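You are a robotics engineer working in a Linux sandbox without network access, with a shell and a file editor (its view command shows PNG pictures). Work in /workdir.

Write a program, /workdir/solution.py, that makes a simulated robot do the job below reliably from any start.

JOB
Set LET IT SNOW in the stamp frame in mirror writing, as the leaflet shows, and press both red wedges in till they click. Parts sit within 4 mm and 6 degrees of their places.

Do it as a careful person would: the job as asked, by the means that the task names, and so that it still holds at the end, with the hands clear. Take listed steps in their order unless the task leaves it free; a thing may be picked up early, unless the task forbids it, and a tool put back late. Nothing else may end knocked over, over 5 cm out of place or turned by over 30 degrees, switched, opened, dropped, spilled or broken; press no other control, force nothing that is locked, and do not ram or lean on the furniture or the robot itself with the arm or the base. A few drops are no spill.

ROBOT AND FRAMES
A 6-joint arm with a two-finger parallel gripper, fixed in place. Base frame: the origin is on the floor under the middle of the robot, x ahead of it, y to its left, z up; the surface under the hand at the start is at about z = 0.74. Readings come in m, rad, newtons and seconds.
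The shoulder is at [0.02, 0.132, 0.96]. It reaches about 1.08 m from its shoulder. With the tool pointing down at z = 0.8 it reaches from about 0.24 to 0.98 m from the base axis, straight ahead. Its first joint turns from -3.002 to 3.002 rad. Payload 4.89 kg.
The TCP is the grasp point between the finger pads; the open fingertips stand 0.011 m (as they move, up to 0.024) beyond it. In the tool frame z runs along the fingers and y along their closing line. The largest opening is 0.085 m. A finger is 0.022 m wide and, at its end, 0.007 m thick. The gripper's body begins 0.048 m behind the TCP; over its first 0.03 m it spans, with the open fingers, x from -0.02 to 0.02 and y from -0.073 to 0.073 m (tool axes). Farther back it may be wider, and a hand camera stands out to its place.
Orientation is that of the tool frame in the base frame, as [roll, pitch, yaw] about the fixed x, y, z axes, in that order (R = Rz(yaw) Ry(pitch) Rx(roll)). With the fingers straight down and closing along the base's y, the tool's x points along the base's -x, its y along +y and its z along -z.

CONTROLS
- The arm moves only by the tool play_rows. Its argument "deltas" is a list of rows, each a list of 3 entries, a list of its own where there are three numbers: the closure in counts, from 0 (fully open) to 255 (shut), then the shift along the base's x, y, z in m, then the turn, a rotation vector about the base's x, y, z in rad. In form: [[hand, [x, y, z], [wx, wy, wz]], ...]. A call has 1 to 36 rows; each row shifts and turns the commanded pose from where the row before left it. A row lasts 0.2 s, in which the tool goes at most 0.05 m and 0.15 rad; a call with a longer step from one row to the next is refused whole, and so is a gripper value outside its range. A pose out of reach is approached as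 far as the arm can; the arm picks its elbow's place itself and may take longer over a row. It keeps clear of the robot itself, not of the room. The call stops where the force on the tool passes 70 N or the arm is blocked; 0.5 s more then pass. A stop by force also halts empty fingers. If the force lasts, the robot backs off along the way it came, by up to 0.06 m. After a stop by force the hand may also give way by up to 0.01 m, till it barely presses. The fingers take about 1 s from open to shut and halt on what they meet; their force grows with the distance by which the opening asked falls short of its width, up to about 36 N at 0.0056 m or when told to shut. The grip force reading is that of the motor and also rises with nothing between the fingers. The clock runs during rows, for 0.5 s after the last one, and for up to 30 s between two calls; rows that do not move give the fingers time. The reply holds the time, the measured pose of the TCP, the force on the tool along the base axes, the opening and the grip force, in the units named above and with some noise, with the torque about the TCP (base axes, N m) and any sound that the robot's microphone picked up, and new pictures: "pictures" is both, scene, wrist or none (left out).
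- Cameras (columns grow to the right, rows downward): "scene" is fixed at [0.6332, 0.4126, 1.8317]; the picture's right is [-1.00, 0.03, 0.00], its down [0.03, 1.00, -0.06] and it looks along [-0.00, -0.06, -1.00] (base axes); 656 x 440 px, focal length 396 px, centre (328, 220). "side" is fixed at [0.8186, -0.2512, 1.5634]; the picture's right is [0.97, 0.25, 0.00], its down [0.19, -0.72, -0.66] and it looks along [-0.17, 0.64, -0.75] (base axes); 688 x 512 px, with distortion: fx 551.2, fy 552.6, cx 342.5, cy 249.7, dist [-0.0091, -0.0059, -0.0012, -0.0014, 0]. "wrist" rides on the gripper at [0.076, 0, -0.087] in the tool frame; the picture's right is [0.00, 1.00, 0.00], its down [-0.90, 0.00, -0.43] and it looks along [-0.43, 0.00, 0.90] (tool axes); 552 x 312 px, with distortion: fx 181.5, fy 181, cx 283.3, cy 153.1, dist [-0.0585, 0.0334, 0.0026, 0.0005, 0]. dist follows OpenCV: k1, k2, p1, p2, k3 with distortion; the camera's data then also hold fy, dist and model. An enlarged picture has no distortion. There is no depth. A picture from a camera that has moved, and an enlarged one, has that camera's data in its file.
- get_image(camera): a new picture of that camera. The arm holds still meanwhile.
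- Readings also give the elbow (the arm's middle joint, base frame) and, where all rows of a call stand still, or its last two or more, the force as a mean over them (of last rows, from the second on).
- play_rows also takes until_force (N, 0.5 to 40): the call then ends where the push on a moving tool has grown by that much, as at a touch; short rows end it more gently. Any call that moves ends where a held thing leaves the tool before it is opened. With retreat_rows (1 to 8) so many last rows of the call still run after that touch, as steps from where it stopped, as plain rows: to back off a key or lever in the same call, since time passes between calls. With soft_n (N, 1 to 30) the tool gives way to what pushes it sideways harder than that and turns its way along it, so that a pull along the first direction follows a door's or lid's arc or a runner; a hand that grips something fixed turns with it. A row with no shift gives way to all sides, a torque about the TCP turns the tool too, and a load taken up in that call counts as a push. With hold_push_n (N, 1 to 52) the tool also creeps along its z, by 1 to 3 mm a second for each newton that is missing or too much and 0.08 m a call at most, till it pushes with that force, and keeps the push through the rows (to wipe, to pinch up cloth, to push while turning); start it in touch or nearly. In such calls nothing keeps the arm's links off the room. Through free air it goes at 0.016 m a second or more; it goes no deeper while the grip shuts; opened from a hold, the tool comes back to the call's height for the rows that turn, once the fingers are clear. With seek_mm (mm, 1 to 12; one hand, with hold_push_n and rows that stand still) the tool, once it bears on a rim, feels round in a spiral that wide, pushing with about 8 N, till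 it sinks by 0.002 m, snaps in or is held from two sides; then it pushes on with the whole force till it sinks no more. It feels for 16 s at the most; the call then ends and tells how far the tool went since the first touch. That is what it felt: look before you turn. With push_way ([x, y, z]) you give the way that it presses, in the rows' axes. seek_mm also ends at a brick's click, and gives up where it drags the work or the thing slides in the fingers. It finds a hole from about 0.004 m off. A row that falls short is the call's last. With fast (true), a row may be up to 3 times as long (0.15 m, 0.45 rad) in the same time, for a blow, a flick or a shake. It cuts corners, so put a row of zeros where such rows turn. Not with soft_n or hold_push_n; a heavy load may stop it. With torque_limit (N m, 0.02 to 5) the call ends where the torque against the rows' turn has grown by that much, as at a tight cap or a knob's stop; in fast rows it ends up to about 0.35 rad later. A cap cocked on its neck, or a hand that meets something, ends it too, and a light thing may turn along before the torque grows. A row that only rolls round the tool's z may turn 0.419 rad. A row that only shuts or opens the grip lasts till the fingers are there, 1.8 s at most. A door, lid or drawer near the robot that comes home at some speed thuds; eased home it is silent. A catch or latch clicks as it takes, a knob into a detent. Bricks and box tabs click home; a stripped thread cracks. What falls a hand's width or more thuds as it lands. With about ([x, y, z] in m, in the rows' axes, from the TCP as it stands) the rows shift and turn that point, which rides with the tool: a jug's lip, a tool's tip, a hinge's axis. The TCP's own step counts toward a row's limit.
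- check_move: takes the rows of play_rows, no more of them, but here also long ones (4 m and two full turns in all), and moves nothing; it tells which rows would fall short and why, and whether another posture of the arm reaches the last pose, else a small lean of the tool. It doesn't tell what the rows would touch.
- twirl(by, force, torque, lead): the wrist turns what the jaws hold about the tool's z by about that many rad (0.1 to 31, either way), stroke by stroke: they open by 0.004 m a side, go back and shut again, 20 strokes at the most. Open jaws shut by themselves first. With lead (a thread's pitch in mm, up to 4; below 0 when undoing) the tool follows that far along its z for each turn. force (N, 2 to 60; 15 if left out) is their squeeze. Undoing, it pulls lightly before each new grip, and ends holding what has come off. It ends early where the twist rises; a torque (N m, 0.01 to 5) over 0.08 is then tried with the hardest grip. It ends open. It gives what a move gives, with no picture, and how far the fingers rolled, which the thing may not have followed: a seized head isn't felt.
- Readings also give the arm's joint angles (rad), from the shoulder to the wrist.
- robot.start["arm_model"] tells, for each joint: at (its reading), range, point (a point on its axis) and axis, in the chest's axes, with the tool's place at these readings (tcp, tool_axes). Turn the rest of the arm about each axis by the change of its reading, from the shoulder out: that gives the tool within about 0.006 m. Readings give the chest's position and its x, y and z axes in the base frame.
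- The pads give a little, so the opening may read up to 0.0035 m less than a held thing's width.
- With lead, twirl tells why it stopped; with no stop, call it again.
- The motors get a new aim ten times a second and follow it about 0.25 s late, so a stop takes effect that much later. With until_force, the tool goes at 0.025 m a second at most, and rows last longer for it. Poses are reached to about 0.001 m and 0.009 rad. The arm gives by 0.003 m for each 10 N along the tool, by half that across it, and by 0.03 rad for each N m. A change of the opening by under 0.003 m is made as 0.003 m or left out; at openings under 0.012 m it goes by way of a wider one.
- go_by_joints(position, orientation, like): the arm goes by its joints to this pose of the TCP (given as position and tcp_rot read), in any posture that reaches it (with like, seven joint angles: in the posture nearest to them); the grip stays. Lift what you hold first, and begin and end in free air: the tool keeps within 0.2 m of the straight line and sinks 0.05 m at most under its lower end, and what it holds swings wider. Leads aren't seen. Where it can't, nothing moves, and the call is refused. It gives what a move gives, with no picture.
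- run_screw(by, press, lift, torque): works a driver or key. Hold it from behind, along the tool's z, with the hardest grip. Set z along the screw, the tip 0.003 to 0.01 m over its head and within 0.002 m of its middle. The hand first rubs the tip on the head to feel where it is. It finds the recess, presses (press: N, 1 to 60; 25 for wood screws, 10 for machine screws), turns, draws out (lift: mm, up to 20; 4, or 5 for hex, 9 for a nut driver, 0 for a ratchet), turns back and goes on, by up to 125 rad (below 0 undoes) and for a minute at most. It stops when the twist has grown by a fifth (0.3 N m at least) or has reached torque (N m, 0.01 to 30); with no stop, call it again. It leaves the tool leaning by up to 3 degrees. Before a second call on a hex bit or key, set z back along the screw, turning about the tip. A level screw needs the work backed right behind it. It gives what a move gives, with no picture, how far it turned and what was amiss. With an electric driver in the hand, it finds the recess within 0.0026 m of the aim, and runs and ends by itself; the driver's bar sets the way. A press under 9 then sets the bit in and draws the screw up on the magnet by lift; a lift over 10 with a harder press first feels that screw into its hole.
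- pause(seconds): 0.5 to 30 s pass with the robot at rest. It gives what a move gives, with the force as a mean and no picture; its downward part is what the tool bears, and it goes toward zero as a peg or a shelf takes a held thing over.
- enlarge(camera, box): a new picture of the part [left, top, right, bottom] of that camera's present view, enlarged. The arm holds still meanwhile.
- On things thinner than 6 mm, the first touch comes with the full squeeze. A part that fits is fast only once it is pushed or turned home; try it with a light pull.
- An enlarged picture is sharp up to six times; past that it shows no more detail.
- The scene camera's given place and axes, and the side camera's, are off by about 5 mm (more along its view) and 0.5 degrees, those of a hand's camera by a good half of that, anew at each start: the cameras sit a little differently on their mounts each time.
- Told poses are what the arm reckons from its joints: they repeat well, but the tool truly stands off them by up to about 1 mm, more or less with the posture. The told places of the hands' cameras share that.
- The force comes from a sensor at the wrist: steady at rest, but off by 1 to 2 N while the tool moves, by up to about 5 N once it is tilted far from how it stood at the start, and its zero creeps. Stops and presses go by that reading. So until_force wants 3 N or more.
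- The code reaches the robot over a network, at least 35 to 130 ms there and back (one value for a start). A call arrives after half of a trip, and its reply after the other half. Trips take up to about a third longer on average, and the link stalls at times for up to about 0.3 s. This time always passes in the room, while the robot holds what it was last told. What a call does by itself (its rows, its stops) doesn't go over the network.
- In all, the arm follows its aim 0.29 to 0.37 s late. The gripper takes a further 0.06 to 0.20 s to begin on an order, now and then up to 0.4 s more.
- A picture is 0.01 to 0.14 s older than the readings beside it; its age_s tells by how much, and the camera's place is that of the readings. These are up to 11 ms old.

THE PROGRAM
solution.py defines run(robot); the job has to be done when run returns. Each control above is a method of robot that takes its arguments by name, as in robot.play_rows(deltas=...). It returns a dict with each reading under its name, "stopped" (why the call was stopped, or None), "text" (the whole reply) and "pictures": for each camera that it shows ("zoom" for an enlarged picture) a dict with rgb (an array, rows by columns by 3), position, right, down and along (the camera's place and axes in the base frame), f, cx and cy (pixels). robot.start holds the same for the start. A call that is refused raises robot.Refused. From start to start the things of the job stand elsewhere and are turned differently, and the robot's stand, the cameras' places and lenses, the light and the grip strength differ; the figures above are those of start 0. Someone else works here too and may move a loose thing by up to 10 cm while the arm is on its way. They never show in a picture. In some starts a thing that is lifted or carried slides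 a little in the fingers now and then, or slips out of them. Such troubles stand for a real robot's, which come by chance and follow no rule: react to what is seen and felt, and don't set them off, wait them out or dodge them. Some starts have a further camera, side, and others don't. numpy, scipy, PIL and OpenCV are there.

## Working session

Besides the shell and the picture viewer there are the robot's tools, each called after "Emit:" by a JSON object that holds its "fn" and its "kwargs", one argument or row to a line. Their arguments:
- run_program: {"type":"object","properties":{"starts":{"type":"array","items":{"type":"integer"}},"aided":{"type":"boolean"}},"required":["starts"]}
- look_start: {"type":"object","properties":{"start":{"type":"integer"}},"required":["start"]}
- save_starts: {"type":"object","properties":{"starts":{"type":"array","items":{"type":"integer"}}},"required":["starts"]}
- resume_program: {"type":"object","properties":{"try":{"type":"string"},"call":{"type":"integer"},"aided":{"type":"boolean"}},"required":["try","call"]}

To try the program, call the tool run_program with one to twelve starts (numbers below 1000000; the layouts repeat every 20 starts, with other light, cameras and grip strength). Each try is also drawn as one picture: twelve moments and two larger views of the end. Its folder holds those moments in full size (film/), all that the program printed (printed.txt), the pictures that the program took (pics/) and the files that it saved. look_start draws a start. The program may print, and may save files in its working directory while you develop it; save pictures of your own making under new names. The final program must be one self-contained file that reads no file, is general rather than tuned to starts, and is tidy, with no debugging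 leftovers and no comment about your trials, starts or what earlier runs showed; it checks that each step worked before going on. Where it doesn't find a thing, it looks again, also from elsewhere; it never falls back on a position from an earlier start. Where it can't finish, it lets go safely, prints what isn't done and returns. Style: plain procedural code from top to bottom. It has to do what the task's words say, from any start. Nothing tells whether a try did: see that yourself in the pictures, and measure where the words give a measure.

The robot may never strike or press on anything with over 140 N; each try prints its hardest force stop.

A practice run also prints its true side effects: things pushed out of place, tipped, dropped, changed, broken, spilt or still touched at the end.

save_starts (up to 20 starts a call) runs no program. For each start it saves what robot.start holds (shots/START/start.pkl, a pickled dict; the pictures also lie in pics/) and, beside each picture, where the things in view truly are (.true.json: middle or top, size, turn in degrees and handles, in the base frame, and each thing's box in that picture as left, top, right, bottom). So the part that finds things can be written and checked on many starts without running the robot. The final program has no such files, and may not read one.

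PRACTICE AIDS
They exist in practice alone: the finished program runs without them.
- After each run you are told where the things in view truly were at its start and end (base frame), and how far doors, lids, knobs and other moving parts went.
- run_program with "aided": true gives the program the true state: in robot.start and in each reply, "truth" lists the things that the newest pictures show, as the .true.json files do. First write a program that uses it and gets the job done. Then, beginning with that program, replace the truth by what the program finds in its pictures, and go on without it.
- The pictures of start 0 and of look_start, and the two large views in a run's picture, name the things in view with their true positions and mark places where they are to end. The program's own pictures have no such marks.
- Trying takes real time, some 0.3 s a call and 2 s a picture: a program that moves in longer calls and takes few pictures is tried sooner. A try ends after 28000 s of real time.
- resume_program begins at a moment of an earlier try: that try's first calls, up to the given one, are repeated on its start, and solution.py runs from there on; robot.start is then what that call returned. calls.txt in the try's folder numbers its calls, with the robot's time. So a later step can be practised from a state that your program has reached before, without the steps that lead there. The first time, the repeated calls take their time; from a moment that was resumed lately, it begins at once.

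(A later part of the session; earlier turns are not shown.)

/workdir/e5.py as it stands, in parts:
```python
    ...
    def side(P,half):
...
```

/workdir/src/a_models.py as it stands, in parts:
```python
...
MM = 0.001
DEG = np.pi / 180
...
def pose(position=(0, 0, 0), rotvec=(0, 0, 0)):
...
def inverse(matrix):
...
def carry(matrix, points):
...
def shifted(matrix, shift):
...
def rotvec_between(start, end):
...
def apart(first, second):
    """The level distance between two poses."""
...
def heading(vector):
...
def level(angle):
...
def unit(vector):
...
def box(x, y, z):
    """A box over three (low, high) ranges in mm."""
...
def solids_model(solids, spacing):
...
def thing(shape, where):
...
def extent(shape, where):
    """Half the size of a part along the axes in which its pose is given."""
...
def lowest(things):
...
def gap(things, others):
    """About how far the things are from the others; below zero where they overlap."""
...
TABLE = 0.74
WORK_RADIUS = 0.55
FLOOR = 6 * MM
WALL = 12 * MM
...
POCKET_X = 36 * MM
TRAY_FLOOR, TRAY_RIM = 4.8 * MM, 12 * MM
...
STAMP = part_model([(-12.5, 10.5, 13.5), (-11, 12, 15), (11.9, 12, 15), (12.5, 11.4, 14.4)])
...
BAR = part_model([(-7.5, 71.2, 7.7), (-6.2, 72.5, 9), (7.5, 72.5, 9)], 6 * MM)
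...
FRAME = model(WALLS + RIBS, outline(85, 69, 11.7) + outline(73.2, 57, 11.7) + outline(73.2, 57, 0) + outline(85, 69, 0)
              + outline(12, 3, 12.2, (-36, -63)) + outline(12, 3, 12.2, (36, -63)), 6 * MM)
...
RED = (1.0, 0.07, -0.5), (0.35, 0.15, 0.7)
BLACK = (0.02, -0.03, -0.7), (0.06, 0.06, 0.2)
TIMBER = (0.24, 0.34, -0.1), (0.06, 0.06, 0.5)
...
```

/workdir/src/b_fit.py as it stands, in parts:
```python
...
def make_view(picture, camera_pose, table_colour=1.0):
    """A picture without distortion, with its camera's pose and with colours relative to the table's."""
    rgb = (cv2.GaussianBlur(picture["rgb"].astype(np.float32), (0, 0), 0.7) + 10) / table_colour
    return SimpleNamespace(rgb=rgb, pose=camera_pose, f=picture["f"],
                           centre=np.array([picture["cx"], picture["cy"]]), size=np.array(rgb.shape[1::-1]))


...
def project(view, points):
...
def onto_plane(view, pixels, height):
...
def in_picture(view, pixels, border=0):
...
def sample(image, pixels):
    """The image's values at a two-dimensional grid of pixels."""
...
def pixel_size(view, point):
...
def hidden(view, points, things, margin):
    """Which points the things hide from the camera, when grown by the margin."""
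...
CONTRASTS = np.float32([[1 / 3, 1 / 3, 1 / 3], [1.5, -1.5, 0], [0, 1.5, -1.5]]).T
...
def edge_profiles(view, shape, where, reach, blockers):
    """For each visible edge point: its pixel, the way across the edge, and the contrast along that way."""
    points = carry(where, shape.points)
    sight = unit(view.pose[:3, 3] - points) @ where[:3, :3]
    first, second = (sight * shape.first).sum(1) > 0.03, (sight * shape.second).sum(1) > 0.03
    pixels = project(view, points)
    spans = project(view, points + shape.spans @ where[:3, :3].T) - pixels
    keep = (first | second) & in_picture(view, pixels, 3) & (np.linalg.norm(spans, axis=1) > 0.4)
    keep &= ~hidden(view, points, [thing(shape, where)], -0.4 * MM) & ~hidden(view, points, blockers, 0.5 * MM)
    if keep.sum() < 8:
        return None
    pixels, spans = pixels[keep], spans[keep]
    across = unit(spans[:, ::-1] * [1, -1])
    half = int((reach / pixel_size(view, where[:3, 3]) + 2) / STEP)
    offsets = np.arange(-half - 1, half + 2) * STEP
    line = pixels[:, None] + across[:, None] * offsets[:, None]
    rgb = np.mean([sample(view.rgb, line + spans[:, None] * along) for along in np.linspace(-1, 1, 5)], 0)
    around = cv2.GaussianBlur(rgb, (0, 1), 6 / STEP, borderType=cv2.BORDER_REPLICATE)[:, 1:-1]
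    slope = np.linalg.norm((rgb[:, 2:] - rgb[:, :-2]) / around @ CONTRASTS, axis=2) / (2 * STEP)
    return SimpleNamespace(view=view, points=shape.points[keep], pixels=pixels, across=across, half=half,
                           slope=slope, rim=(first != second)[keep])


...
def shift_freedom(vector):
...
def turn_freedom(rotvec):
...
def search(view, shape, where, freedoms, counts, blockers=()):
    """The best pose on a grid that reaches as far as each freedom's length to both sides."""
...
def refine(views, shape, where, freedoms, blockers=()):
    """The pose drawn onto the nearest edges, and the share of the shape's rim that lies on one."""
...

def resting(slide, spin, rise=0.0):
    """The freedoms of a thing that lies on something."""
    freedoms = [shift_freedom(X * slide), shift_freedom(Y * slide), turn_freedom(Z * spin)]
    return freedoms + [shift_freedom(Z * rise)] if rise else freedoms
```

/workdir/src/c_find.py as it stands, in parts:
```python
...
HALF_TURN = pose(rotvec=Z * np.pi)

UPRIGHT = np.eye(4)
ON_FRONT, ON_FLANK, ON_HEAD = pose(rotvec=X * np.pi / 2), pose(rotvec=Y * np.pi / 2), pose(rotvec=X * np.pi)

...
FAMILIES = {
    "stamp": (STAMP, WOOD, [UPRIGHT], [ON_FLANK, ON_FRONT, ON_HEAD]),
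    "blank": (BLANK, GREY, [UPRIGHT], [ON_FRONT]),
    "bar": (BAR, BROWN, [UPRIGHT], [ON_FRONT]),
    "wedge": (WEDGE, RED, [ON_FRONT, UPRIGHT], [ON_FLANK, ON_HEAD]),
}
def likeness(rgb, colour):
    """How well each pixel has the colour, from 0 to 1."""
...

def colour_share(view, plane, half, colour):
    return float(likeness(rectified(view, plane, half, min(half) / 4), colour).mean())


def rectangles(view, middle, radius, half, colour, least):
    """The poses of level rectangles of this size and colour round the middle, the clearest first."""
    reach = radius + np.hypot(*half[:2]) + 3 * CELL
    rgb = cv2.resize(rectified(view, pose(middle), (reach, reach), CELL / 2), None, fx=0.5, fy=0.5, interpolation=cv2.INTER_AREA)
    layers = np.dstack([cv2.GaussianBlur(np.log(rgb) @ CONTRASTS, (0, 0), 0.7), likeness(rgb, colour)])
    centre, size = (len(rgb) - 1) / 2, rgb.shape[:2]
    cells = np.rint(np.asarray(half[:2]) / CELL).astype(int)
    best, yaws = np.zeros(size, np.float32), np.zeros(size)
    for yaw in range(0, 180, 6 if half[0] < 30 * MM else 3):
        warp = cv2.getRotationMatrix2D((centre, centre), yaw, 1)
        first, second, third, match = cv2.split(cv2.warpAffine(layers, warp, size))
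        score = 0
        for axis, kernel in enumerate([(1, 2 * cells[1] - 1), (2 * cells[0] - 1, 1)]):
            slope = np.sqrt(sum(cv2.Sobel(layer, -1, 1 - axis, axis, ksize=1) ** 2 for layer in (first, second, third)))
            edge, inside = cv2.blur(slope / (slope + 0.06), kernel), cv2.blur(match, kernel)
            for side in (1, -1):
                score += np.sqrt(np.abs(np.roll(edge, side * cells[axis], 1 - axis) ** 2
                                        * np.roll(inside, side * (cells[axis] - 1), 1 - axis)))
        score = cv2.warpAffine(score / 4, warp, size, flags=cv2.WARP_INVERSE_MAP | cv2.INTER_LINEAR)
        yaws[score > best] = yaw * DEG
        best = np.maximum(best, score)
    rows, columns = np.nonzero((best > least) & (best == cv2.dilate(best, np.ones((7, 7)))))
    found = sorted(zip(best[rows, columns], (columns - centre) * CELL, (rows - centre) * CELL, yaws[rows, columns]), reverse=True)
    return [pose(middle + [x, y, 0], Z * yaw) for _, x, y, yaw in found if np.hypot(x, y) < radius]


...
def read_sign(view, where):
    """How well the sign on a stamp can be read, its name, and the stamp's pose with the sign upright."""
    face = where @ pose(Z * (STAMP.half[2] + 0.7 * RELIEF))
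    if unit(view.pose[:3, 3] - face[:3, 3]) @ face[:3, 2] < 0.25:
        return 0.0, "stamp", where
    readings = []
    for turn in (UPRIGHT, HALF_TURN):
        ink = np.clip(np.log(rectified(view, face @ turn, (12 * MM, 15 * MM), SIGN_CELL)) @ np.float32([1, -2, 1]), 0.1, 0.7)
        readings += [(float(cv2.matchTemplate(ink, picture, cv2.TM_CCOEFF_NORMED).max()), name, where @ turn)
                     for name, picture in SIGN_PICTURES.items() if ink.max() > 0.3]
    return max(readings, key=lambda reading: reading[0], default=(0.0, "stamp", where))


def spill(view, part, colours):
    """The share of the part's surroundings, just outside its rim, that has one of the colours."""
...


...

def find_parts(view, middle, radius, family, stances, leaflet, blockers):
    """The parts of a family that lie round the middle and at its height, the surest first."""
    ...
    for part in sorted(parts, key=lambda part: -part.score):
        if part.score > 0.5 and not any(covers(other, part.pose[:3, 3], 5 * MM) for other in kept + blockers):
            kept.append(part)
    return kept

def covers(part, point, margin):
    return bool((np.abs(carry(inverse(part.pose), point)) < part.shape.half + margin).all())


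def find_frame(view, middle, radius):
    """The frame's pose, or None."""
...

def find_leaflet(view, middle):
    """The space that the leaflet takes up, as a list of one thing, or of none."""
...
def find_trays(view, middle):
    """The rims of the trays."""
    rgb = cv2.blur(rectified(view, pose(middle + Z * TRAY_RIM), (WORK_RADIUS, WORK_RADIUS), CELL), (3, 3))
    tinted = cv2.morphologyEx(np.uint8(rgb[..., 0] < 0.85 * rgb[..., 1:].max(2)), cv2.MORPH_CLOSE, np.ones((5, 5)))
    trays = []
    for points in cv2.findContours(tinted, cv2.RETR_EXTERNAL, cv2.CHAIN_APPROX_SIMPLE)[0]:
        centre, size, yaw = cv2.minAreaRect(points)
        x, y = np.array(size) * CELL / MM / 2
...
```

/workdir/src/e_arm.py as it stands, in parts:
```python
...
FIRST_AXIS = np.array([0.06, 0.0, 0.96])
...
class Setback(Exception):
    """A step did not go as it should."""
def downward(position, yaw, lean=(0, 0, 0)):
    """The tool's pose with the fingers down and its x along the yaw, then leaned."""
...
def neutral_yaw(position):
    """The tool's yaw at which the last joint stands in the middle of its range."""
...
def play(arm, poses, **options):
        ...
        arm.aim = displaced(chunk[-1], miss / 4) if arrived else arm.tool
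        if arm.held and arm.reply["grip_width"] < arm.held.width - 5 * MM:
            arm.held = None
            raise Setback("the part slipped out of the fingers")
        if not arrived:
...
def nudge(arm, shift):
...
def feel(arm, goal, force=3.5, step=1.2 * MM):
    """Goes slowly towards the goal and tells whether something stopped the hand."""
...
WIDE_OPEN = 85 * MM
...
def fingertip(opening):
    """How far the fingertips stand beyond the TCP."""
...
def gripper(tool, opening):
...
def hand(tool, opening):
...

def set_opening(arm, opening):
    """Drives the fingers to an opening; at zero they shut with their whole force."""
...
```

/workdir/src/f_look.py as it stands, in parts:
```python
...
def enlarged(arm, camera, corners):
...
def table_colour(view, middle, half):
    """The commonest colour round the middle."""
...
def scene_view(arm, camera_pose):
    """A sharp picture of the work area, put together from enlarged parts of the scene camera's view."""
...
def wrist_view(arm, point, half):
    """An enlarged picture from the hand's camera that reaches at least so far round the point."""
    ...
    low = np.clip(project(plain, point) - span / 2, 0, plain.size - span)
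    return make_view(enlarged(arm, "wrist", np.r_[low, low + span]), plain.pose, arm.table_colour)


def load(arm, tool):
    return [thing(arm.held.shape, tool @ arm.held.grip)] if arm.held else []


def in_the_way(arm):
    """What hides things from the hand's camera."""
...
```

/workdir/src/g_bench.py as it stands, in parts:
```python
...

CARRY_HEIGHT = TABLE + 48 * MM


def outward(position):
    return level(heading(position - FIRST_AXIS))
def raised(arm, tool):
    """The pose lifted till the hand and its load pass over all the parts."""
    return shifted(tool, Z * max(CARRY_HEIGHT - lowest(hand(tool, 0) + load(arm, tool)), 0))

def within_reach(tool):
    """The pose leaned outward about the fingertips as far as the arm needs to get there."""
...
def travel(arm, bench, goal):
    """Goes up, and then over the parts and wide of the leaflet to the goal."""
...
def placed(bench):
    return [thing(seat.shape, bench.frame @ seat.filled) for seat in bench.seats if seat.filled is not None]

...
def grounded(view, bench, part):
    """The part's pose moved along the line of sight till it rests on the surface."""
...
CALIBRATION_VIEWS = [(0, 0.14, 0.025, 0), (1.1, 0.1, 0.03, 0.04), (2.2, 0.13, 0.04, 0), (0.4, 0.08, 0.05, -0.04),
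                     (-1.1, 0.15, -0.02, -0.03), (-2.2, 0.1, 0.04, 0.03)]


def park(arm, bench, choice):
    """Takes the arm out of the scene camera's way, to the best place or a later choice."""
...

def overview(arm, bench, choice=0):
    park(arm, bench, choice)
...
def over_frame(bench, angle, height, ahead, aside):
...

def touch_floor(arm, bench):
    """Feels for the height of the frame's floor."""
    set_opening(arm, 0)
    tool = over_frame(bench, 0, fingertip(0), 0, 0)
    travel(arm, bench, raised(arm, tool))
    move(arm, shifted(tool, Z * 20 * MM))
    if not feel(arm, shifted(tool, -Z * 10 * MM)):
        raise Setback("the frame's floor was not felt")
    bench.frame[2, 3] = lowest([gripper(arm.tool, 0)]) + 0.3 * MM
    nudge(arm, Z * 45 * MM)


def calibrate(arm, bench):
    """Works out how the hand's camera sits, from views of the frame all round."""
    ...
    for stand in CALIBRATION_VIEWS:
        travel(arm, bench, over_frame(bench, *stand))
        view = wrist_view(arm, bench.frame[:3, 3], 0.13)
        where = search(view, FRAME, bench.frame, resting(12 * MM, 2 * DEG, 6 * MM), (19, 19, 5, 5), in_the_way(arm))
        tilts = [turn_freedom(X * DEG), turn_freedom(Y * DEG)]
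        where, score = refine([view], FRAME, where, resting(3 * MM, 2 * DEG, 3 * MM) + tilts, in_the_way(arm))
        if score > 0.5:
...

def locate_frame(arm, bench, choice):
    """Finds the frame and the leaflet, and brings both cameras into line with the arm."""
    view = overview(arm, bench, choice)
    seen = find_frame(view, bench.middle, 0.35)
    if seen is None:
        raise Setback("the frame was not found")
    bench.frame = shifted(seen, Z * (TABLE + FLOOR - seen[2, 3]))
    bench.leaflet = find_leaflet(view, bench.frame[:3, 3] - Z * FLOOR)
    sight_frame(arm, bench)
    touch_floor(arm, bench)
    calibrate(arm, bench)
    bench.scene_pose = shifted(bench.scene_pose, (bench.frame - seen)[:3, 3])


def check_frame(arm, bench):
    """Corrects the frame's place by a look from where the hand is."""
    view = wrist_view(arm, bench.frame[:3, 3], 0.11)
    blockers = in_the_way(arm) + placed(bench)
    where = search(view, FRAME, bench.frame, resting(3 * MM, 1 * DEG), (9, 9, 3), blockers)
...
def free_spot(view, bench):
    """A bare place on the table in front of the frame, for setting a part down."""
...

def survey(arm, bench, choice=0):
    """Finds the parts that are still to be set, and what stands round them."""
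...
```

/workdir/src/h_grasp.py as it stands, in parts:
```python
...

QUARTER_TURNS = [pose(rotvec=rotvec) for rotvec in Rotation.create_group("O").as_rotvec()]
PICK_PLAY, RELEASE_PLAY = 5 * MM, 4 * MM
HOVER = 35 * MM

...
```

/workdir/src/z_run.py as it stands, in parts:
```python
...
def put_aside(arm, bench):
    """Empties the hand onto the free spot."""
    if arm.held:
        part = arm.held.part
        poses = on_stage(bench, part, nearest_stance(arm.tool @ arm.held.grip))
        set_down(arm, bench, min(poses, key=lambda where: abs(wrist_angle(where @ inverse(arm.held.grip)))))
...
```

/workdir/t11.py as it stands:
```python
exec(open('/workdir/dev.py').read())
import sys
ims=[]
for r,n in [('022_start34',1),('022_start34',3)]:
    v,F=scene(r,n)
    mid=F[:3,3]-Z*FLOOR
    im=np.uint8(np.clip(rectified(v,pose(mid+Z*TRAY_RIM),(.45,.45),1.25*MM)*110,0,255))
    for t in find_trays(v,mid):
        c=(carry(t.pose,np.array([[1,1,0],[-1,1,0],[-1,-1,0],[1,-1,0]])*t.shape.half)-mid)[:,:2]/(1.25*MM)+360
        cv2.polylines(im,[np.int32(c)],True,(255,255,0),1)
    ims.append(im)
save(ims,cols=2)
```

View /workdir/pics/a.png

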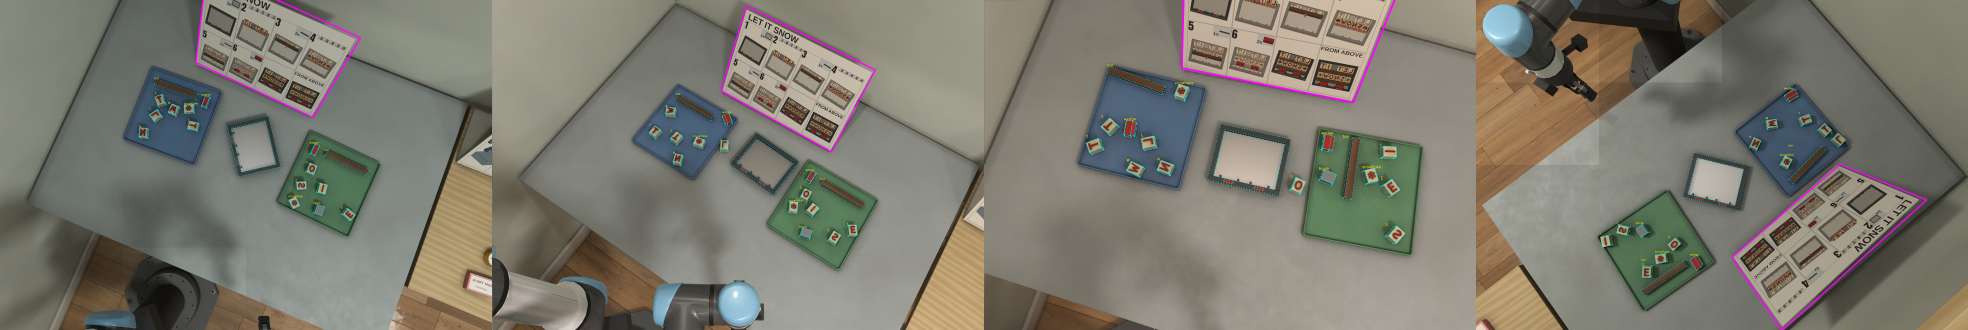

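View /workdir/pics/b.png

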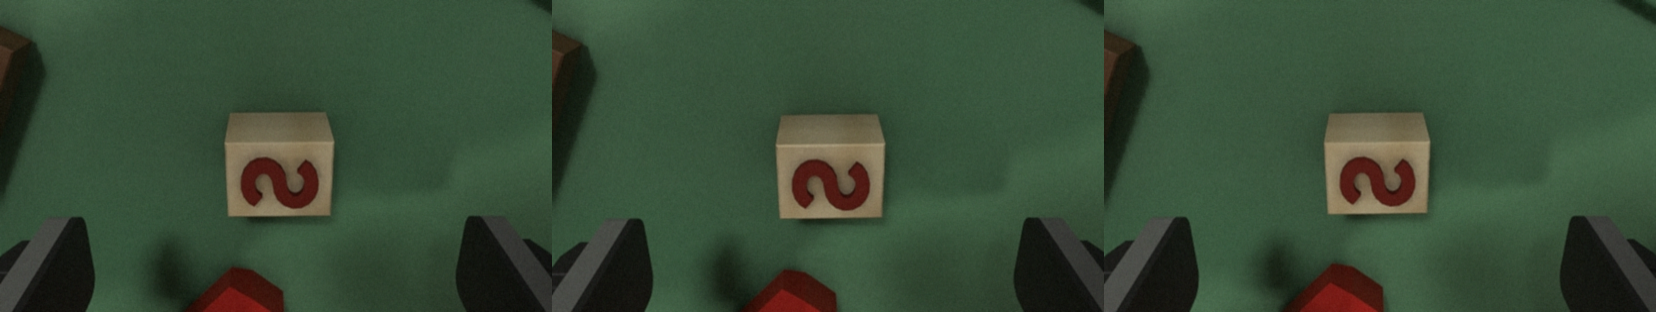

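```bash
cd /workdir && sed -i "s/('022_start34',1),('022_start34',3)/('022_start34',2),('022_start34',4)/" t11.py && python3 t11.py
```

```text
(no output)
```

View /workdir/pics/a.png

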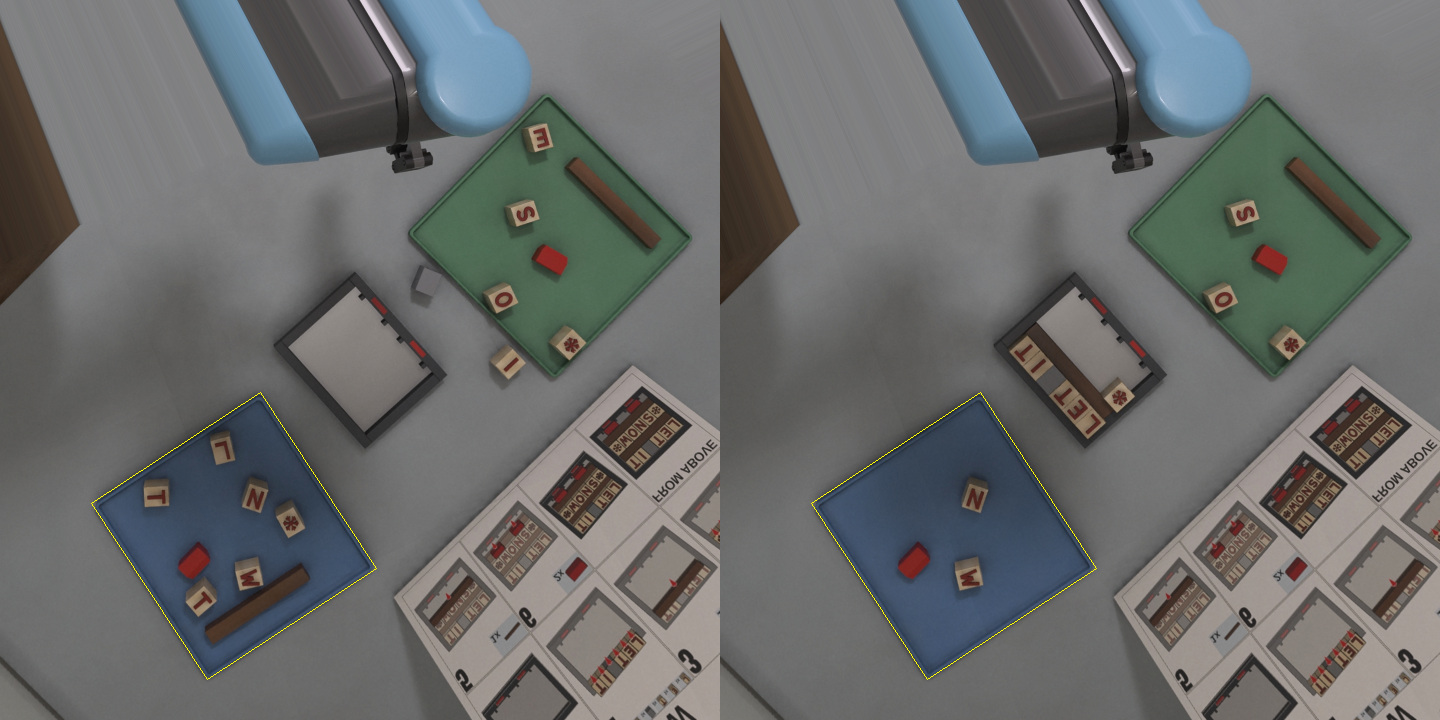

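```bash
cd /workdir && cp -r src src_v1 && grep -h -A0 "feel" runs/022_start*/trace.txt | grep "tips \[ *-\?3[4-8]\.[0-9] *-4" | sed 's/.*tips//' | awk '{print $NF}' | tr '\n' ' '; echo; grep -h "inspect" runs/022_start*/trace.txt | grep -v '!!' | wc -l; grep -h " seat " runs/022_start*/trace.txt | grep "#" | awk '{print $3,$5}' | sort -k2 -n | head -12 | tr '\n' ';'; echo; grep -h " load " runs/022_start*/trace.txt | awk '{print $4}' | sort -n | head -8 | tr '\n' ' '; grep -h " frame #" runs/022_start*/trace.txt | awk '{print $4}' | sort -n | head -8 | tr '\n' ' '; python3 - <<'EOF'
import re,glob,numpy as np
for f in sorted(glob.glob('/workdir/runs/022_start*/trace.txt')):
    for l in open(f):
        m=re.search(r'load #\d+ \S+ d \[(.*?)\] \[(.*?)\]',l)
        if m:
            d=np.array(m[1].split(),float); r=np.array(m[2].split(),float)
            if np.abs(d).max()>1.5 or np.abs(r).max()>3: print(f[-17:-10],l[:130].strip())
EOF
```

```text
23.8] ] 23.9] 23.8] 23.6] 23.7] 23.6] 23.8] ] ] 23.9] 23.9] ] 23.8] ] 23.8] 23.7] 23.9] 23.8] ] 23.8] 23.6] 23.5] 
221
bar 0.64;bar 0.73;bar 0.73;wedge 0.73;bar 0.74;bar 0.74;bar 0.74;bar 0.75;bar 0.76;bar 0.76;wedge 0.76;W 0.77;
0.57 0.65 0.73 0.80 0.81 0.84 0.84 0.86 0.66 0.67 0.68 0.70 0.71 0.72 0.72 0.73 start23 244.2  load #62 0.97 d [0.2 0.2 3.8] [-0.  -0.5 -0. ] vs spacing bar d=[ 0.3 -0.3 -2.1] yaw -0.3
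start23 283.4  load #66 0.95 d [-0.7  0.   4.2] [0. 3. 0.] vs snowflake stamp d=[-0.1 -0.9 -2.2] yaw 0.4
start23 313.9  load #70 0.98 d [-0.4  0.   3.2] [-0.   2.2 -0. ] vs letter s stamp d=[ 0.5 -1.1 -2.4] yaw -0.4
start23 472.4  load #105 0.95 d [-0.5  0.1  1.6] [0.  0.6 0. ] vs spacing bar d=[-0.2 -0.9 -1.9] yaw -0.4
start25 196.6  load #44 0.97 d [-0.4 -0.3  3.7] [-0. -0.  0.] vs letter i stamp d=[ 0.3 -0.5 -1.1] yaw 0.2
start25 252.9  load #52 0.95 d [-1.4 -0.5  2.7] [-0.  -1.7 -0. ] vs spacing bar d=[ 1.1 -1.1 -2.9] yaw 0.1
start25 476.9  load #80 0.87 d [-0.5 -0.5  2.3] [-0.  -1.3 -0. ] vs spacing bar d=[-0.1 -0.6 -3. ] yaw 0.3
start25 574.7  load #89 0.57 d [ 1.8 -0.1 -1.8] [-0.  1.  0.] vs locking wedge d=[-170.   -51.2   48.7] yaw -13.0
start26 249.5  load #52 0.93 d [ 0.2 -0.2  2.4] [ 0.  -1.4 -0. ] vs spacing bar d=[-0.3 -0.2 -2.1] yaw 0.1
start27 494.9  load #117 0.97 d [-0.6 -0.   2. ] [ 0.  -1.1 -0. ] vs spacing bar d=[-0.4 -1.  -1.4] yaw -0.5
start28 193.7  load #44 0.95 d [-0.5  0.2  3.2] [0.  1.5 0. ] vs letter i stamp d=[ 0.7  0.5 -2.1] yaw 0.4
start28 595.2  load #91 0.93 d [-2.6  0.2  3.1] [ 0.  -3.8 -0. ] vs locking wedge d=[-0.3  0.5 -0.2] yaw -0.0
start29 271.4  load #62 0.94 d [-1.1 -0.2  3. ] [-0.  -0.3 -0. ] vs spacing bar d=[ 0.3 -1.1 -3.7] yaw -0.3
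start29 390.8  load #78 0.96 d [ 0.4 -0.   4.1] [ 0. -1. -0.] vs letter o stamp d=[ 0.2  0.2 -1.4] yaw -0.4
start29 474.6  load #90 0.97 d [-0.3 -0.1  2. ] [ 0.  -0.7 -0. ] vs spacing bar d=[-0.1 -0.3 -2.3] yaw -0.4
start31 247.7  load #52 0.93 d [0.3 0.2 2.6] [-0.  -1.1  0. ] vs spacing bar d=[ 0.6 -0.1 -2.7] yaw 0.0
start33 253.2  load #52 0.96 d [-0.1 -0.   2. ] [ 0.  -0.3  0. ] vs spacing bar d=[ 0.  -0.1 -2.6] yaw -0.5
start34 102.0  load #32 0.97 d [ 2.8  0.1 -5.1] [ 0.  -0.5 -0. ] vs letter e stamp d=[ 0.6 -0.3 -0.6] yaw -0.1
start34 197.5  load #54 0.97 d [0.3 0.1 2.9] [ 0.  -0.4 -0. ] vs letter t stamp d=[ 0.5 -0.1 -1.1] yaw -0.1
start34 319.5  load #70 0.96 d [0.2 0.3 2.3] [-0.   1.2  0. ] vs spacing bar d=[-0.3 -0.7 -2.7] yaw -0.1
start34 325.0  load #71 0.90 d [-0.  -0.1  1.7] [ 0.  -1.9  0. ] vs spacing bar d=[ 0.4 -0.8 -1.8] yaw -0.1
start34 575.9  load #120 0.93 d [-0.   0.2  2.2] [-0.   2.1 -0. ] vs spacing bar d=[ 0.3 -0.5 -1.8] yaw -0.2
start35 137.8  load #36 0.98 d [-0.7 -0.   3.5] [ 0.   2.2 -0. ] vs letter t stamp d=[-0.1 -0.3 -2.8] yaw -0.1
```

```bash
cd /workdir && cat > ed.py <<'EOF'
def sub(f,a,b):
    f='/workdir/'+f; s=open(f).read(); assert s.count(a)==1,(f,a,s.count(a)); open(f,'w').write(s.replace(a,b))
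def put(f,start,end,new):
    f='/workdir/'+f; s=open(f).read(); assert s.count(start)==1,(f,start,s.count(start)); a=s.index(start); b=s.index(end,a+1) if end else len(s)
    open(f,'w').write(s[:a]+new+s[b:])
EOF
cat > e6.py <<'EOF'
from ed import *
# ---- views know the hand that is in them
sub('src/b_fit.py','''    return SimpleNamespace(rgb=rgb, pose=camera_pose, f=picture["f"],
''','''    return SimpleNamespace(rgb=rgb, pose=camera_pose, f=picture["f"], hand=[],
''')
sub('src/b_fit.py',"~hidden(view, points, blockers, 0.5 * MM)","~hidden(view, points, [*view.hand, *blockers], 0.5 * MM)")
put('src/f_look.py','    return make_view(enlarged(arm, "wrist"',None,'''    view = make_view(enlarged(arm, "wrist", np.r_[low, low + span]), plain.pose, arm.table_colour)
    view.hand = [gripper(arm.tool, arm.reply["grip_width"])]
    return view
''')
sub('src/e_arm.py','''def set_opening(''','''def load(arm, tool):
    return [thing(arm.held.shape, tool @ arm.held.grip)] if arm.held else []


def set_opening(''')
sub('src/e_arm.py','arm.reply["grip_width"] < arm.held.width - 5 * MM:\n            arm.held = None\n            raise Setback("the part slipped out of the fingers")',
 'arm.reply["grip_width"] < 8 * MM:\n            name, arm.held = arm.held.part.name, None\n            raise Setback(f"the {name} slipped out of the fingers")')
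sub('src/e_arm.py','''        if arm.held and arm.reply''','''        if arm.held:
            arm.held.part.pose = arm.tool @ arm.held.grip
        if arm.held and arm.reply''')

# ---- judging a fit
put('src/c_find.py','def spill(','def find_parts(','''def spill(view, part, colours, blockers):
    """The share of the part's surroundings, just outside its rim, that has one of the colours."""
    ring = carry(part.pose, part.shape.points + np.sign(part.shape.points) * 3 * MM)
    match = np.max([likeness(sample(view.rgb, project(view, ring)[None]), colour)[0] for colour in colours], 0)
    beyond = 2 * ring - view.pose[:3, 3]
    outside = ~hidden(view, beyond, [part], 1.5 * MM)
    return float(match[outside & ~hidden(view, beyond, blockers, 1.5 * MM)].sum() / max(outside.sum(), 1))


def judged(view, family, where, edge_score, blockers):
    """The part at this pose, scored by its edges, its sign or colour, and its surroundings."""
    shape, colour = FAMILIES[family][:2]
    part = SimpleNamespace(name=family, family=family, shape=shape, pose=where)
    sight = unit(view.pose[:3, 3] - where[:3, 3]) @ where[:3, :3]
    if family == "stamp" and sight[2] > 0.35:
        share, part.name, part.pose = read_sign(view, where)
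    else:
        face = max(QUARTER_TURNS, key=lambda turn: turn[:3, 2] @ sight)
        half = extent(shape, inverse(face))
        share = colour_share(view, where @ face @ pose(Z * half[2]), half[:2] - 2 * MM, colour, blockers)
    alone = 1 - spill(view, part, [TIMBER] if family == "blank" else [TIMBER, colour], blockers)
    seen = in_picture(view, project(view, carry(where, shape.points))).mean()
    part.score = float(edge_score * min(1, share / 0.8) * min(1, alone / 0.9) * seen)
    return part


def fit_part(view, family, foot, stance, blockers):
    """The part that stands in this stance about on this foot."""
    shape, _, usual, _ = FAMILIES[family]
    where = foot @ pose(Z * extent(shape, stance)[2]) @ stance
    where = search(view, shape, where, resting(6 * MM, 6 * DEG), (13, 13, 7), blockers)
    where, score = refine([view], shape, where, resting(2 * MM, 2 * DEG), blockers)
    return judged(view, family, where, score if any(stance is one for one in usual) else 0.87 * score, blockers)


def best_fit(view, family, foot, stances, blockers):
    """The likeliest part about on this foot, in any of the stances and any quarter turn."""
    fits = [fit_part(view, family, foot @ pose(rotvec=Z * k * np.pi / 2), stance, blockers)
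            for stance in stances for k in range(2 if abs(stance[2, 2]) > 0.5 else 4)]
    return max(fits, key=lambda part: part.score)


''')
put('src/c_find.py','def colour_share(','def rectangles(','''def colour_share(view, plane, half, colour, blockers=()):
    """How much of what can be seen of a rectangle has the colour."""
    points = carry(plane, [(x * half[0], y * half[1], 0) for x, y in product(np.linspace(-0.9, 0.9, 13), repeat=2)])
    match = likeness(sample(view.rgb, project(view, points)[None]), colour)[0]
    shown = ~hidden(view, points, [*view.hand, *blockers], -1.5 * MM)
    return float(match[shown].sum() / max(shown.sum(), 10))


''')
sub('src/c_find.py','''    if unit(view.pose[:3, 3] - face[:3, 3]) @ face[:3, 2] < 0.25:
        return 0.0, "stamp", where
''','')
sub('src/c_find.py','UPRIGHT = np.eye(4)\n','QUARTER_TURNS = [pose(rotvec=rotvec) for rotvec in Rotation.create_group("O").as_rotvec()]\nUPRIGHT = np.eye(4)\n')
sub('src/h_grasp.py','QUARTER_TURNS = [pose(rotvec=rotvec) for rotvec in Rotation.create_group("O").as_rotvec()]\n','')
sub('src/c_find.py','''        if part.score > 0.5 and not any(covers(other, part.pose[:3, 3], 5 * MM) for other in kept + blockers):
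''','''        if part.score > 0.1 and not any(covers(other, part.pose[:3, 3], 5 * MM) for other in kept + blockers):
''')
sub('src/c_find.py','''    return bool((np.abs(carry(inverse(part.pose), point)) < part.shape.half + margin).all())''','''    return (np.abs(carry(inverse(part.pose), point)) < part.shape.half + margin).all(-1)''')
put('src/c_find.py','    tinted = cv2.morph','        centre, size, yaw','''    tinted = (rgb[..., 0] < 0.85 * rgb[..., 1:].max(2)) & (rgb.max(2) < 1.3)
    hues = [cv2.morphologyEx(np.uint8(tinted & (rgb.argmax(2) == hue)), cv2.MORPH_OPEN, np.ones((3, 3))) for hue in (1, 2)]
    trays = []
    for points in [points for hue in hues for points in cv2.findContours(hue, cv2.RETR_EXTERNAL, cv2.CHAIN_APPROX_SIMPLE)[0]]:
''')
open('/workdir/src/d_stray.py','w').write('''

# ---------------------------------------------------------------- finding a part that may lie in any way

def edge_field(view, blur):
    """The edges in a picture as complex numbers: their clearness, at twice the angle of the way across them."""
    layers = np.log(view.rgb) @ CONTRASTS
    field = ((cv2.Sobel(layers, -1, 1, 0) + 1j * cv2.Sobel(layers, -1, 0, 1)) ** 2).sum(2) / 64
    field /= np.abs(field) + 0.015 ** 2
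    return (cv2.GaussianBlur(field.real, (0, 0), blur) + 1j * cv2.GaussianBlur(field.imag, (0, 0), blur)) * blur ** 0.5


def lookup(image, pixels):
    return image[tuple(np.clip(pixels[..., 1 - axis].astype(int), 0, image.shape[axis] - 1) for axis in (0, 1))]


def block_scores(view, block, places, turns, colours, blur):
    """How well a plain block fits the picture in each of many poses."""
    points = places[:, None] + block.points @ turns.transpose(0, 2, 1)
    pixels = project(view, points)
    spans = (project(view, points + block.spans @ turns.transpose(0, 2, 1)) - pixels) @ [1, 1j]
    camera = np.einsum("ni,nij->nj", view.pose[:3, 3] - places, turns)
    shown = np.any([camera @ side.T > (block.points * side).sum(1) for side in (block.first, block.second)], 0)
    field = edge_field(view, blur / pixel_size(view, places[0]))
    edges = -(lookup(field, pixels) * spans.conj() ** 2).real / (np.abs(spans) ** 2 + 0.1)
    inside = lookup(np.max([likeness(view.rgb, colour) for colour in colours], 0), 0.75 * pixels + 0.25 * pixels.mean(1)[:, None])
    return (edges * shown).sum(1) / shown.sum(1) * (0.2 + inside.mean(1))


def find_stray(views, guess, floor, known, random):
    """The part that best fits all the views, in any pose near the guess and clear of the known parts."""
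    shape, colour = FAMILIES[guess.family][:2]
    block = solids_model([box(*np.outer(shape.half / MM, (-1, 1)))], shape.half.max() / 2 if shape is not BAR else 15 * MM)
    colours = [colour, RED] if shape is STAMP else [colour]
    swing = 1 / np.sqrt(shape.half @ shape.half - shape.half ** 2)

    def scores(places, turns, blur):
        clear = places[:, 2] - np.abs(turns[:, 2]) @ shape.half > floor - 3 * MM
        for one in known:
            clear &= ~covers(one, places, 0.7 * shape.half.min())
        return clear * np.mean([block_scores(view, block, places, turns, colours, blur) for view in views], 0)

    def scattered(turns, spread):
        return turns @ Rotation.from_rotvec(random.normal(size=(len(turns), 3)) * swing * spread).as_matrix()

    places = np.r_[guess.pose[:2, 3], floor] + random.uniform((-40, -40, 6), (40, 40, 46), (200000, 3)) * MM
    tint = np.min([lookup(cv2.blur(np.max([likeness(view.rgb, one) for one in colours], 0), (21, 21)), project(view, places))
                   for view in views], 0)
    for one in known:
        tint *= ~covers(one, places, 0.7 * shape.half.min())
    places = places[np.argsort(-np.minimum(tint, 0.7) * random.uniform(0.3, 1, len(tint)))[:30000]]
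    turns = scattered(np.tile(guess.pose[:3, :3], (len(places), 1, 1)), 20 * MM)
    best = np.argsort(-scores(places, turns, 2.5 * MM))[:300]
    places, turns = places[best], turns[best]
    for spread in np.geomspace(2.5, 0.4, 14) * MM:
        places, turns = np.repeat(places, 24, 0), np.repeat(turns, 24, 0)
        moved = np.arange(len(places)) % 24 > 0
        places[moved] += random.normal(size=(moved.sum(), 3)) * spread
        turns[moved] = scattered(turns[moved], spread)
        merit = scores(places, turns, max(spread, 0.6 * MM)).reshape(-1, 24)
        best = np.argsort(-merit.max(1))[:len(merit) * 4 // 5]
        best = 24 * best + merit.argmax(1)[best]
        places, turns = places[best], turns[best]
    fits = []
    alike = [turn for turn in QUARTER_TURNS if np.abs(extent(shape, turn) - shape.half).max() < 2 * MM]
    for place, rotation in zip(places[:3], turns):
        for turn in alike:
            where = pose(place, Rotation.from_matrix(rotation).as_rotvec()) @ turn
            where, score = refine(views, shape, where, FREE, known)
            seen = [judged(view, guess.family, where, score, known) for view in views]
            part = max(seen, key=lambda one: (one.name != one.family, one.score))
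            part.score = np.mean([one.score for one in seen]) * (1 if part.name != part.family or shape is not STAMP else 0.9)
            fits.append(part)
    return max(fits, key=lambda part: part.score)
''')
sub('src/b_fit.py','def resting(','''FREE = [shift_freedom(axis * 2 * MM) for axis in (X, Y, Z)] + [turn_freedom(axis * 3 * DEG) for axis in (X, Y, Z)]


def resting(''')

# ---- the bench
put('src/g_bench.py','CARRY_HEIGHT =','def outward','CARRY_HEIGHT, WARY_HEIGHT = TABLE + 48 * MM, TABLE + 85 * MM\n\n\n')
sub('src/g_bench.py','max(CARRY_HEIGHT - lowest(','max(arm.safe_height - lowest(')
put('src/g_bench.py','def park(','def overview(','''PARK_RADIUS = 0.33


def park(arm, bench, choice):
    """Takes the arm out of the scene camera's way, to the best place or a later choice."""
    view = make_view(arm.robot.start["pictures"]["scene"], bench.scene_pose)
    headings = np.clip(heading(bench.middle - FIRST_AXIS) + np.array([-40, 0, 40]) * DEG, -1.1, 1.1)
    spots = [FIRST_AXIS + PARK_RADIUS * level(angle) for angle in headings]
    spots.sort(key=lambda spot: -np.linalg.norm(
        onto_plane(view, project(view, [spot, spot + 0.3 * Z]), TABLE) - bench.middle, axis=1).min())
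    spot = spots[choice % len(spots)]
    travel(arm, bench, downward(spot, neutral_yaw(spot)))


''')
sub('src/g_bench.py','''(-1.1, 0.15, -0.02, -0.03), (-2.2, 0.1, 0.04, 0.03)]


PARK''','''(-1.1, 0.15, -0.02, -0.03), (-2.2, 0.1, 0.04, 0.03)]
PARK''')
put('src/g_bench.py','def overview(','def touch_floor(','''def overview(arm, bench, choice):
    """The scene camera's view with the arm out of the way, and the frame's pose in it."""
    park(arm, bench, choice)
    view = scene_view(arm, bench.scene_pose)
    frame = find_frame(view, bench.middle, 0.4, bench.seats)
    if frame is None:
        raise Setback("the frame was not found")
    bench.leaflet = find_leaflet(view, frame[:3, 3] - Z * FLOOR)
    return view, frame


def over(place, angle, height, ahead=0.0, aside=0.0):
    """A pose of the tool over a place, with the last joint at an angle."""
    return within_reach(downward(place + Z * height, neutral_yaw(place) - angle) @ pose([-ahead, -aside, 0]))


def sight_frame(arm, bench):
    """Finds the frame from close by, and takes the table's colour from its surroundings."""
    travel(arm, bench, over(bench.frame[:3, 3], *CALIBRATION_VIEWS[0]))
    set_opening(arm, WIDE_OPEN)
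    arm.table_colour = 1.0
    view = wrist_view(arm, bench.frame[:3, 3], 0.2)
    arm.table_colour = table_colour(view, bench.frame[:3, 3], 0.14)
    view.rgb /= arm.table_colour
    frame = find_frame(view, bench.frame[:3, 3], 0.12, bench.seats)
    if frame is None:
        raise Setback("the frame is not where it was seen")
    bench.frame = shifted(frame, Z * (bench.frame - frame)[2, 3])


''')
sub('src/g_bench.py','over_frame(bench, 0, fingertip(0), 0, 0)','over(bench.frame[:3, 3], 0, fingertip(0))')
sub('src/g_bench.py','''    if not feel(arm, shifted(tool, -Z * 10 * MM)):
        raise Setback("the frame's floor was not felt")
    bench.frame[2, 3] = lowest([gripper(arm.tool, 0)]) + 0.3 * MM
    nudge(arm, Z * 45 * MM)
''','''    touched = feel(arm, shifted(tool, -Z * 10 * MM))
    height = lowest([gripper(arm.tool, 0)]) + 0.3 * MM
    nudge(arm, Z * 45 * MM)
    if not touched:
        raise Setback("the frame's floor was not felt")
    bench.frame[2, 3] = height
''')
sub('src/g_bench.py','over_frame(bench, *stand)','over(bench.frame[:3, 3], *stand)')
sub('src/g_bench.py','(19, 19, 5, 5), in_the_way(arm))','(19, 19, 5, 5))')
sub('src/g_bench.py','+ tilts, in_the_way(arm))','+ tilts)')
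put('src/g_bench.py','def locate_frame(','def check_frame(','''def locate_frame(arm, bench, choice):
    """Finds the frame; the first time, it also brings the hand's camera into line with the arm."""
    frame = overview(arm, bench, choice)[1]
    bench.frame = shifted(frame, Z * ((bench.frame[2, 3] if arm.calibrated else TABLE + FLOOR) - frame[2, 3]))
    sight_frame(arm, bench)
    if not arm.calibrated:
        touch_floor(arm, bench)
        calibrate(arm, bench)
        arm.calibrated = True
    check_frame(arm, bench)


''')
sub('src/g_bench.py','blockers = in_the_way(arm) + placed(bench)','blockers = load(arm, arm.tool) + placed(bench)')
sub('src/g_bench.py','''    return [thing(seat.shape, bench.frame @ seat.filled) for seat in bench.seats if seat.filled is not None]''','''    return contents(bench.frame, bench.seats)''')
put('src/c_find.py','def find_frame(','def find_leaflet(','''def contents(frame, seats):
    return [thing(seat.shape, frame @ seat.filled) for seat in seats if seat.filled is not None]


def find_frame(view, middle, radius, seats):
    """The frame's pose, or None."""
    for top in rectangles(view, np.r_[middle[:2], TABLE + FLOOR + WALL], radius, (85 * MM, 69 * MM), BLACK, 0.15)[:5]:
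        for turn in (UPRIGHT, HALF_TURN):
            where = top @ pose(-Z * WALL) @ turn
            where = search(view, FRAME, where, resting(15 * MM, 3 * DEG), (21, 21, 7), contents(where, seats))
            freedoms = resting(2 * MM, 2 * DEG) + [shift_freedom(view.pose[:3, 2] * 0.02)]
            where, score = refine([view], FRAME, where, freedoms, contents(where, seats))
            marks = [colour_share(view, where @ pose([x, -63 * MM, WALL]), (9 * MM, 2 * MM), RED) for x in (-POCKET_X, POCKET_X)]
            if score > 0.45 and max(marks) > 0.4:
                return where
    return None


''')
put('src/g_bench.py','def survey(',None,'''def look_round(arm, bench, guess):
    """The part near a guess, in whatever way it lies, from views all round it; or None."""
    place = np.r_[guess.pose[:2, 3], bench.frame[2, 3]]
    views = []
    for angle in (-2, 0, 2):
        tools = [over(place, angle + turn, 0.13, -0.02) for turn in (0, -0.5, 0.5)]
        travel(arm, bench, max(tools, key=lambda tool: min(gap(hand(tool, WIDE_OPEN), bench.leaflet), 15 * MM)))
        set_opening(arm, WIDE_OPEN)
        views.append(wrist_view(arm, place + Z * 20 * MM, guess.shape.half.max() + 50 * MM))
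    known = placed(bench) + [part for part in bench.parts if part is not guess]
    part = find_stray(views, guess, place[2] - FLOOR, known, bench.random)
    return part if part.score > 0.5 else None


def survey(arm, bench, choice):
    """Finds the parts that are still to be set, and what stands round them."""
    view, frame = overview(arm, bench, choice)
    if apart(frame, bench.frame) > 30 * MM or abs(rotvec_between(frame, bench.frame)[2]) > 3 * DEG:
        raise Setback("the frame has been moved")
    view.pose = bench.scene_pose = shifted(bench.scene_pose, (bench.frame - frame)[:3, 3])
    middle = bench.frame[:3, 3] - Z * FLOOR
    bench.leaflet = find_leaflet(view, middle)
    bench.trays = find_trays(view, middle)
    bench.parts, doubts = [], []
    for family, (_, _, usual, fallen) in FAMILIES.items():
        found = []
        for stances in (usual, usual + fallen):
            if sum(part.score > 0.75 for part in found) < wanted(bench, family):
                found = find_parts(view, middle + Z * TRAY_FLOOR, WORK_RADIUS, family, stances, bench.leaflet, placed(bench))
        for part in found:
            part.pose = grounded(view, bench, part)
        sure = [part for part in found if part.score > 0.6][:wanted(bench, family)]
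        bench.parts += sure
        doubts += found[len(sure):len(sure) + 3]
    for guess in bench.handled[-1:] + doubts:
        if wanted(bench, guess.family):
            part = look_round(arm, bench, guess)
            bench.parts += [part] if part else []
    bench.stage = free_spot(view, bench)
''')
sub('src/g_bench.py','def look_round(','''def wanted(bench, family):
    """How many parts of the family are neither set nor known to lie somewhere."""
    return (sum(seat.family == family and seat.filled is None for seat in bench.seats)
            - sum(part.family == family for part in bench.parts))


def look_round(''')
EOF
python3 e6.py && grep -n "in_the_way\|in_frame(" src/*.py
```

```text
src/g_bench.py:53:def in_frame(bench, position, margin=0.0):
src/g_bench.py:60:    return bench.frame[2, 3] - (0 if in_frame(bench, position) else FLOOR - TRAY_FLOOR * on_tray)
src/h_grasp.py:99:    seen = best_fit(view, part.family, foot, usual + fallen, in_the_way(arm) + [thing(FRAME, bench.frame)] + placed(bench))
src/h_grasp.py:175:        if in_frame(bench, grasp.target[:3, 3]):
src/i_set.py:65:    blockers = in_the_way(arm) + [thing(FRAME, bench.frame)] + [one for one in placed(bench) if apart(one.pose, where) > 10 * MM]
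```

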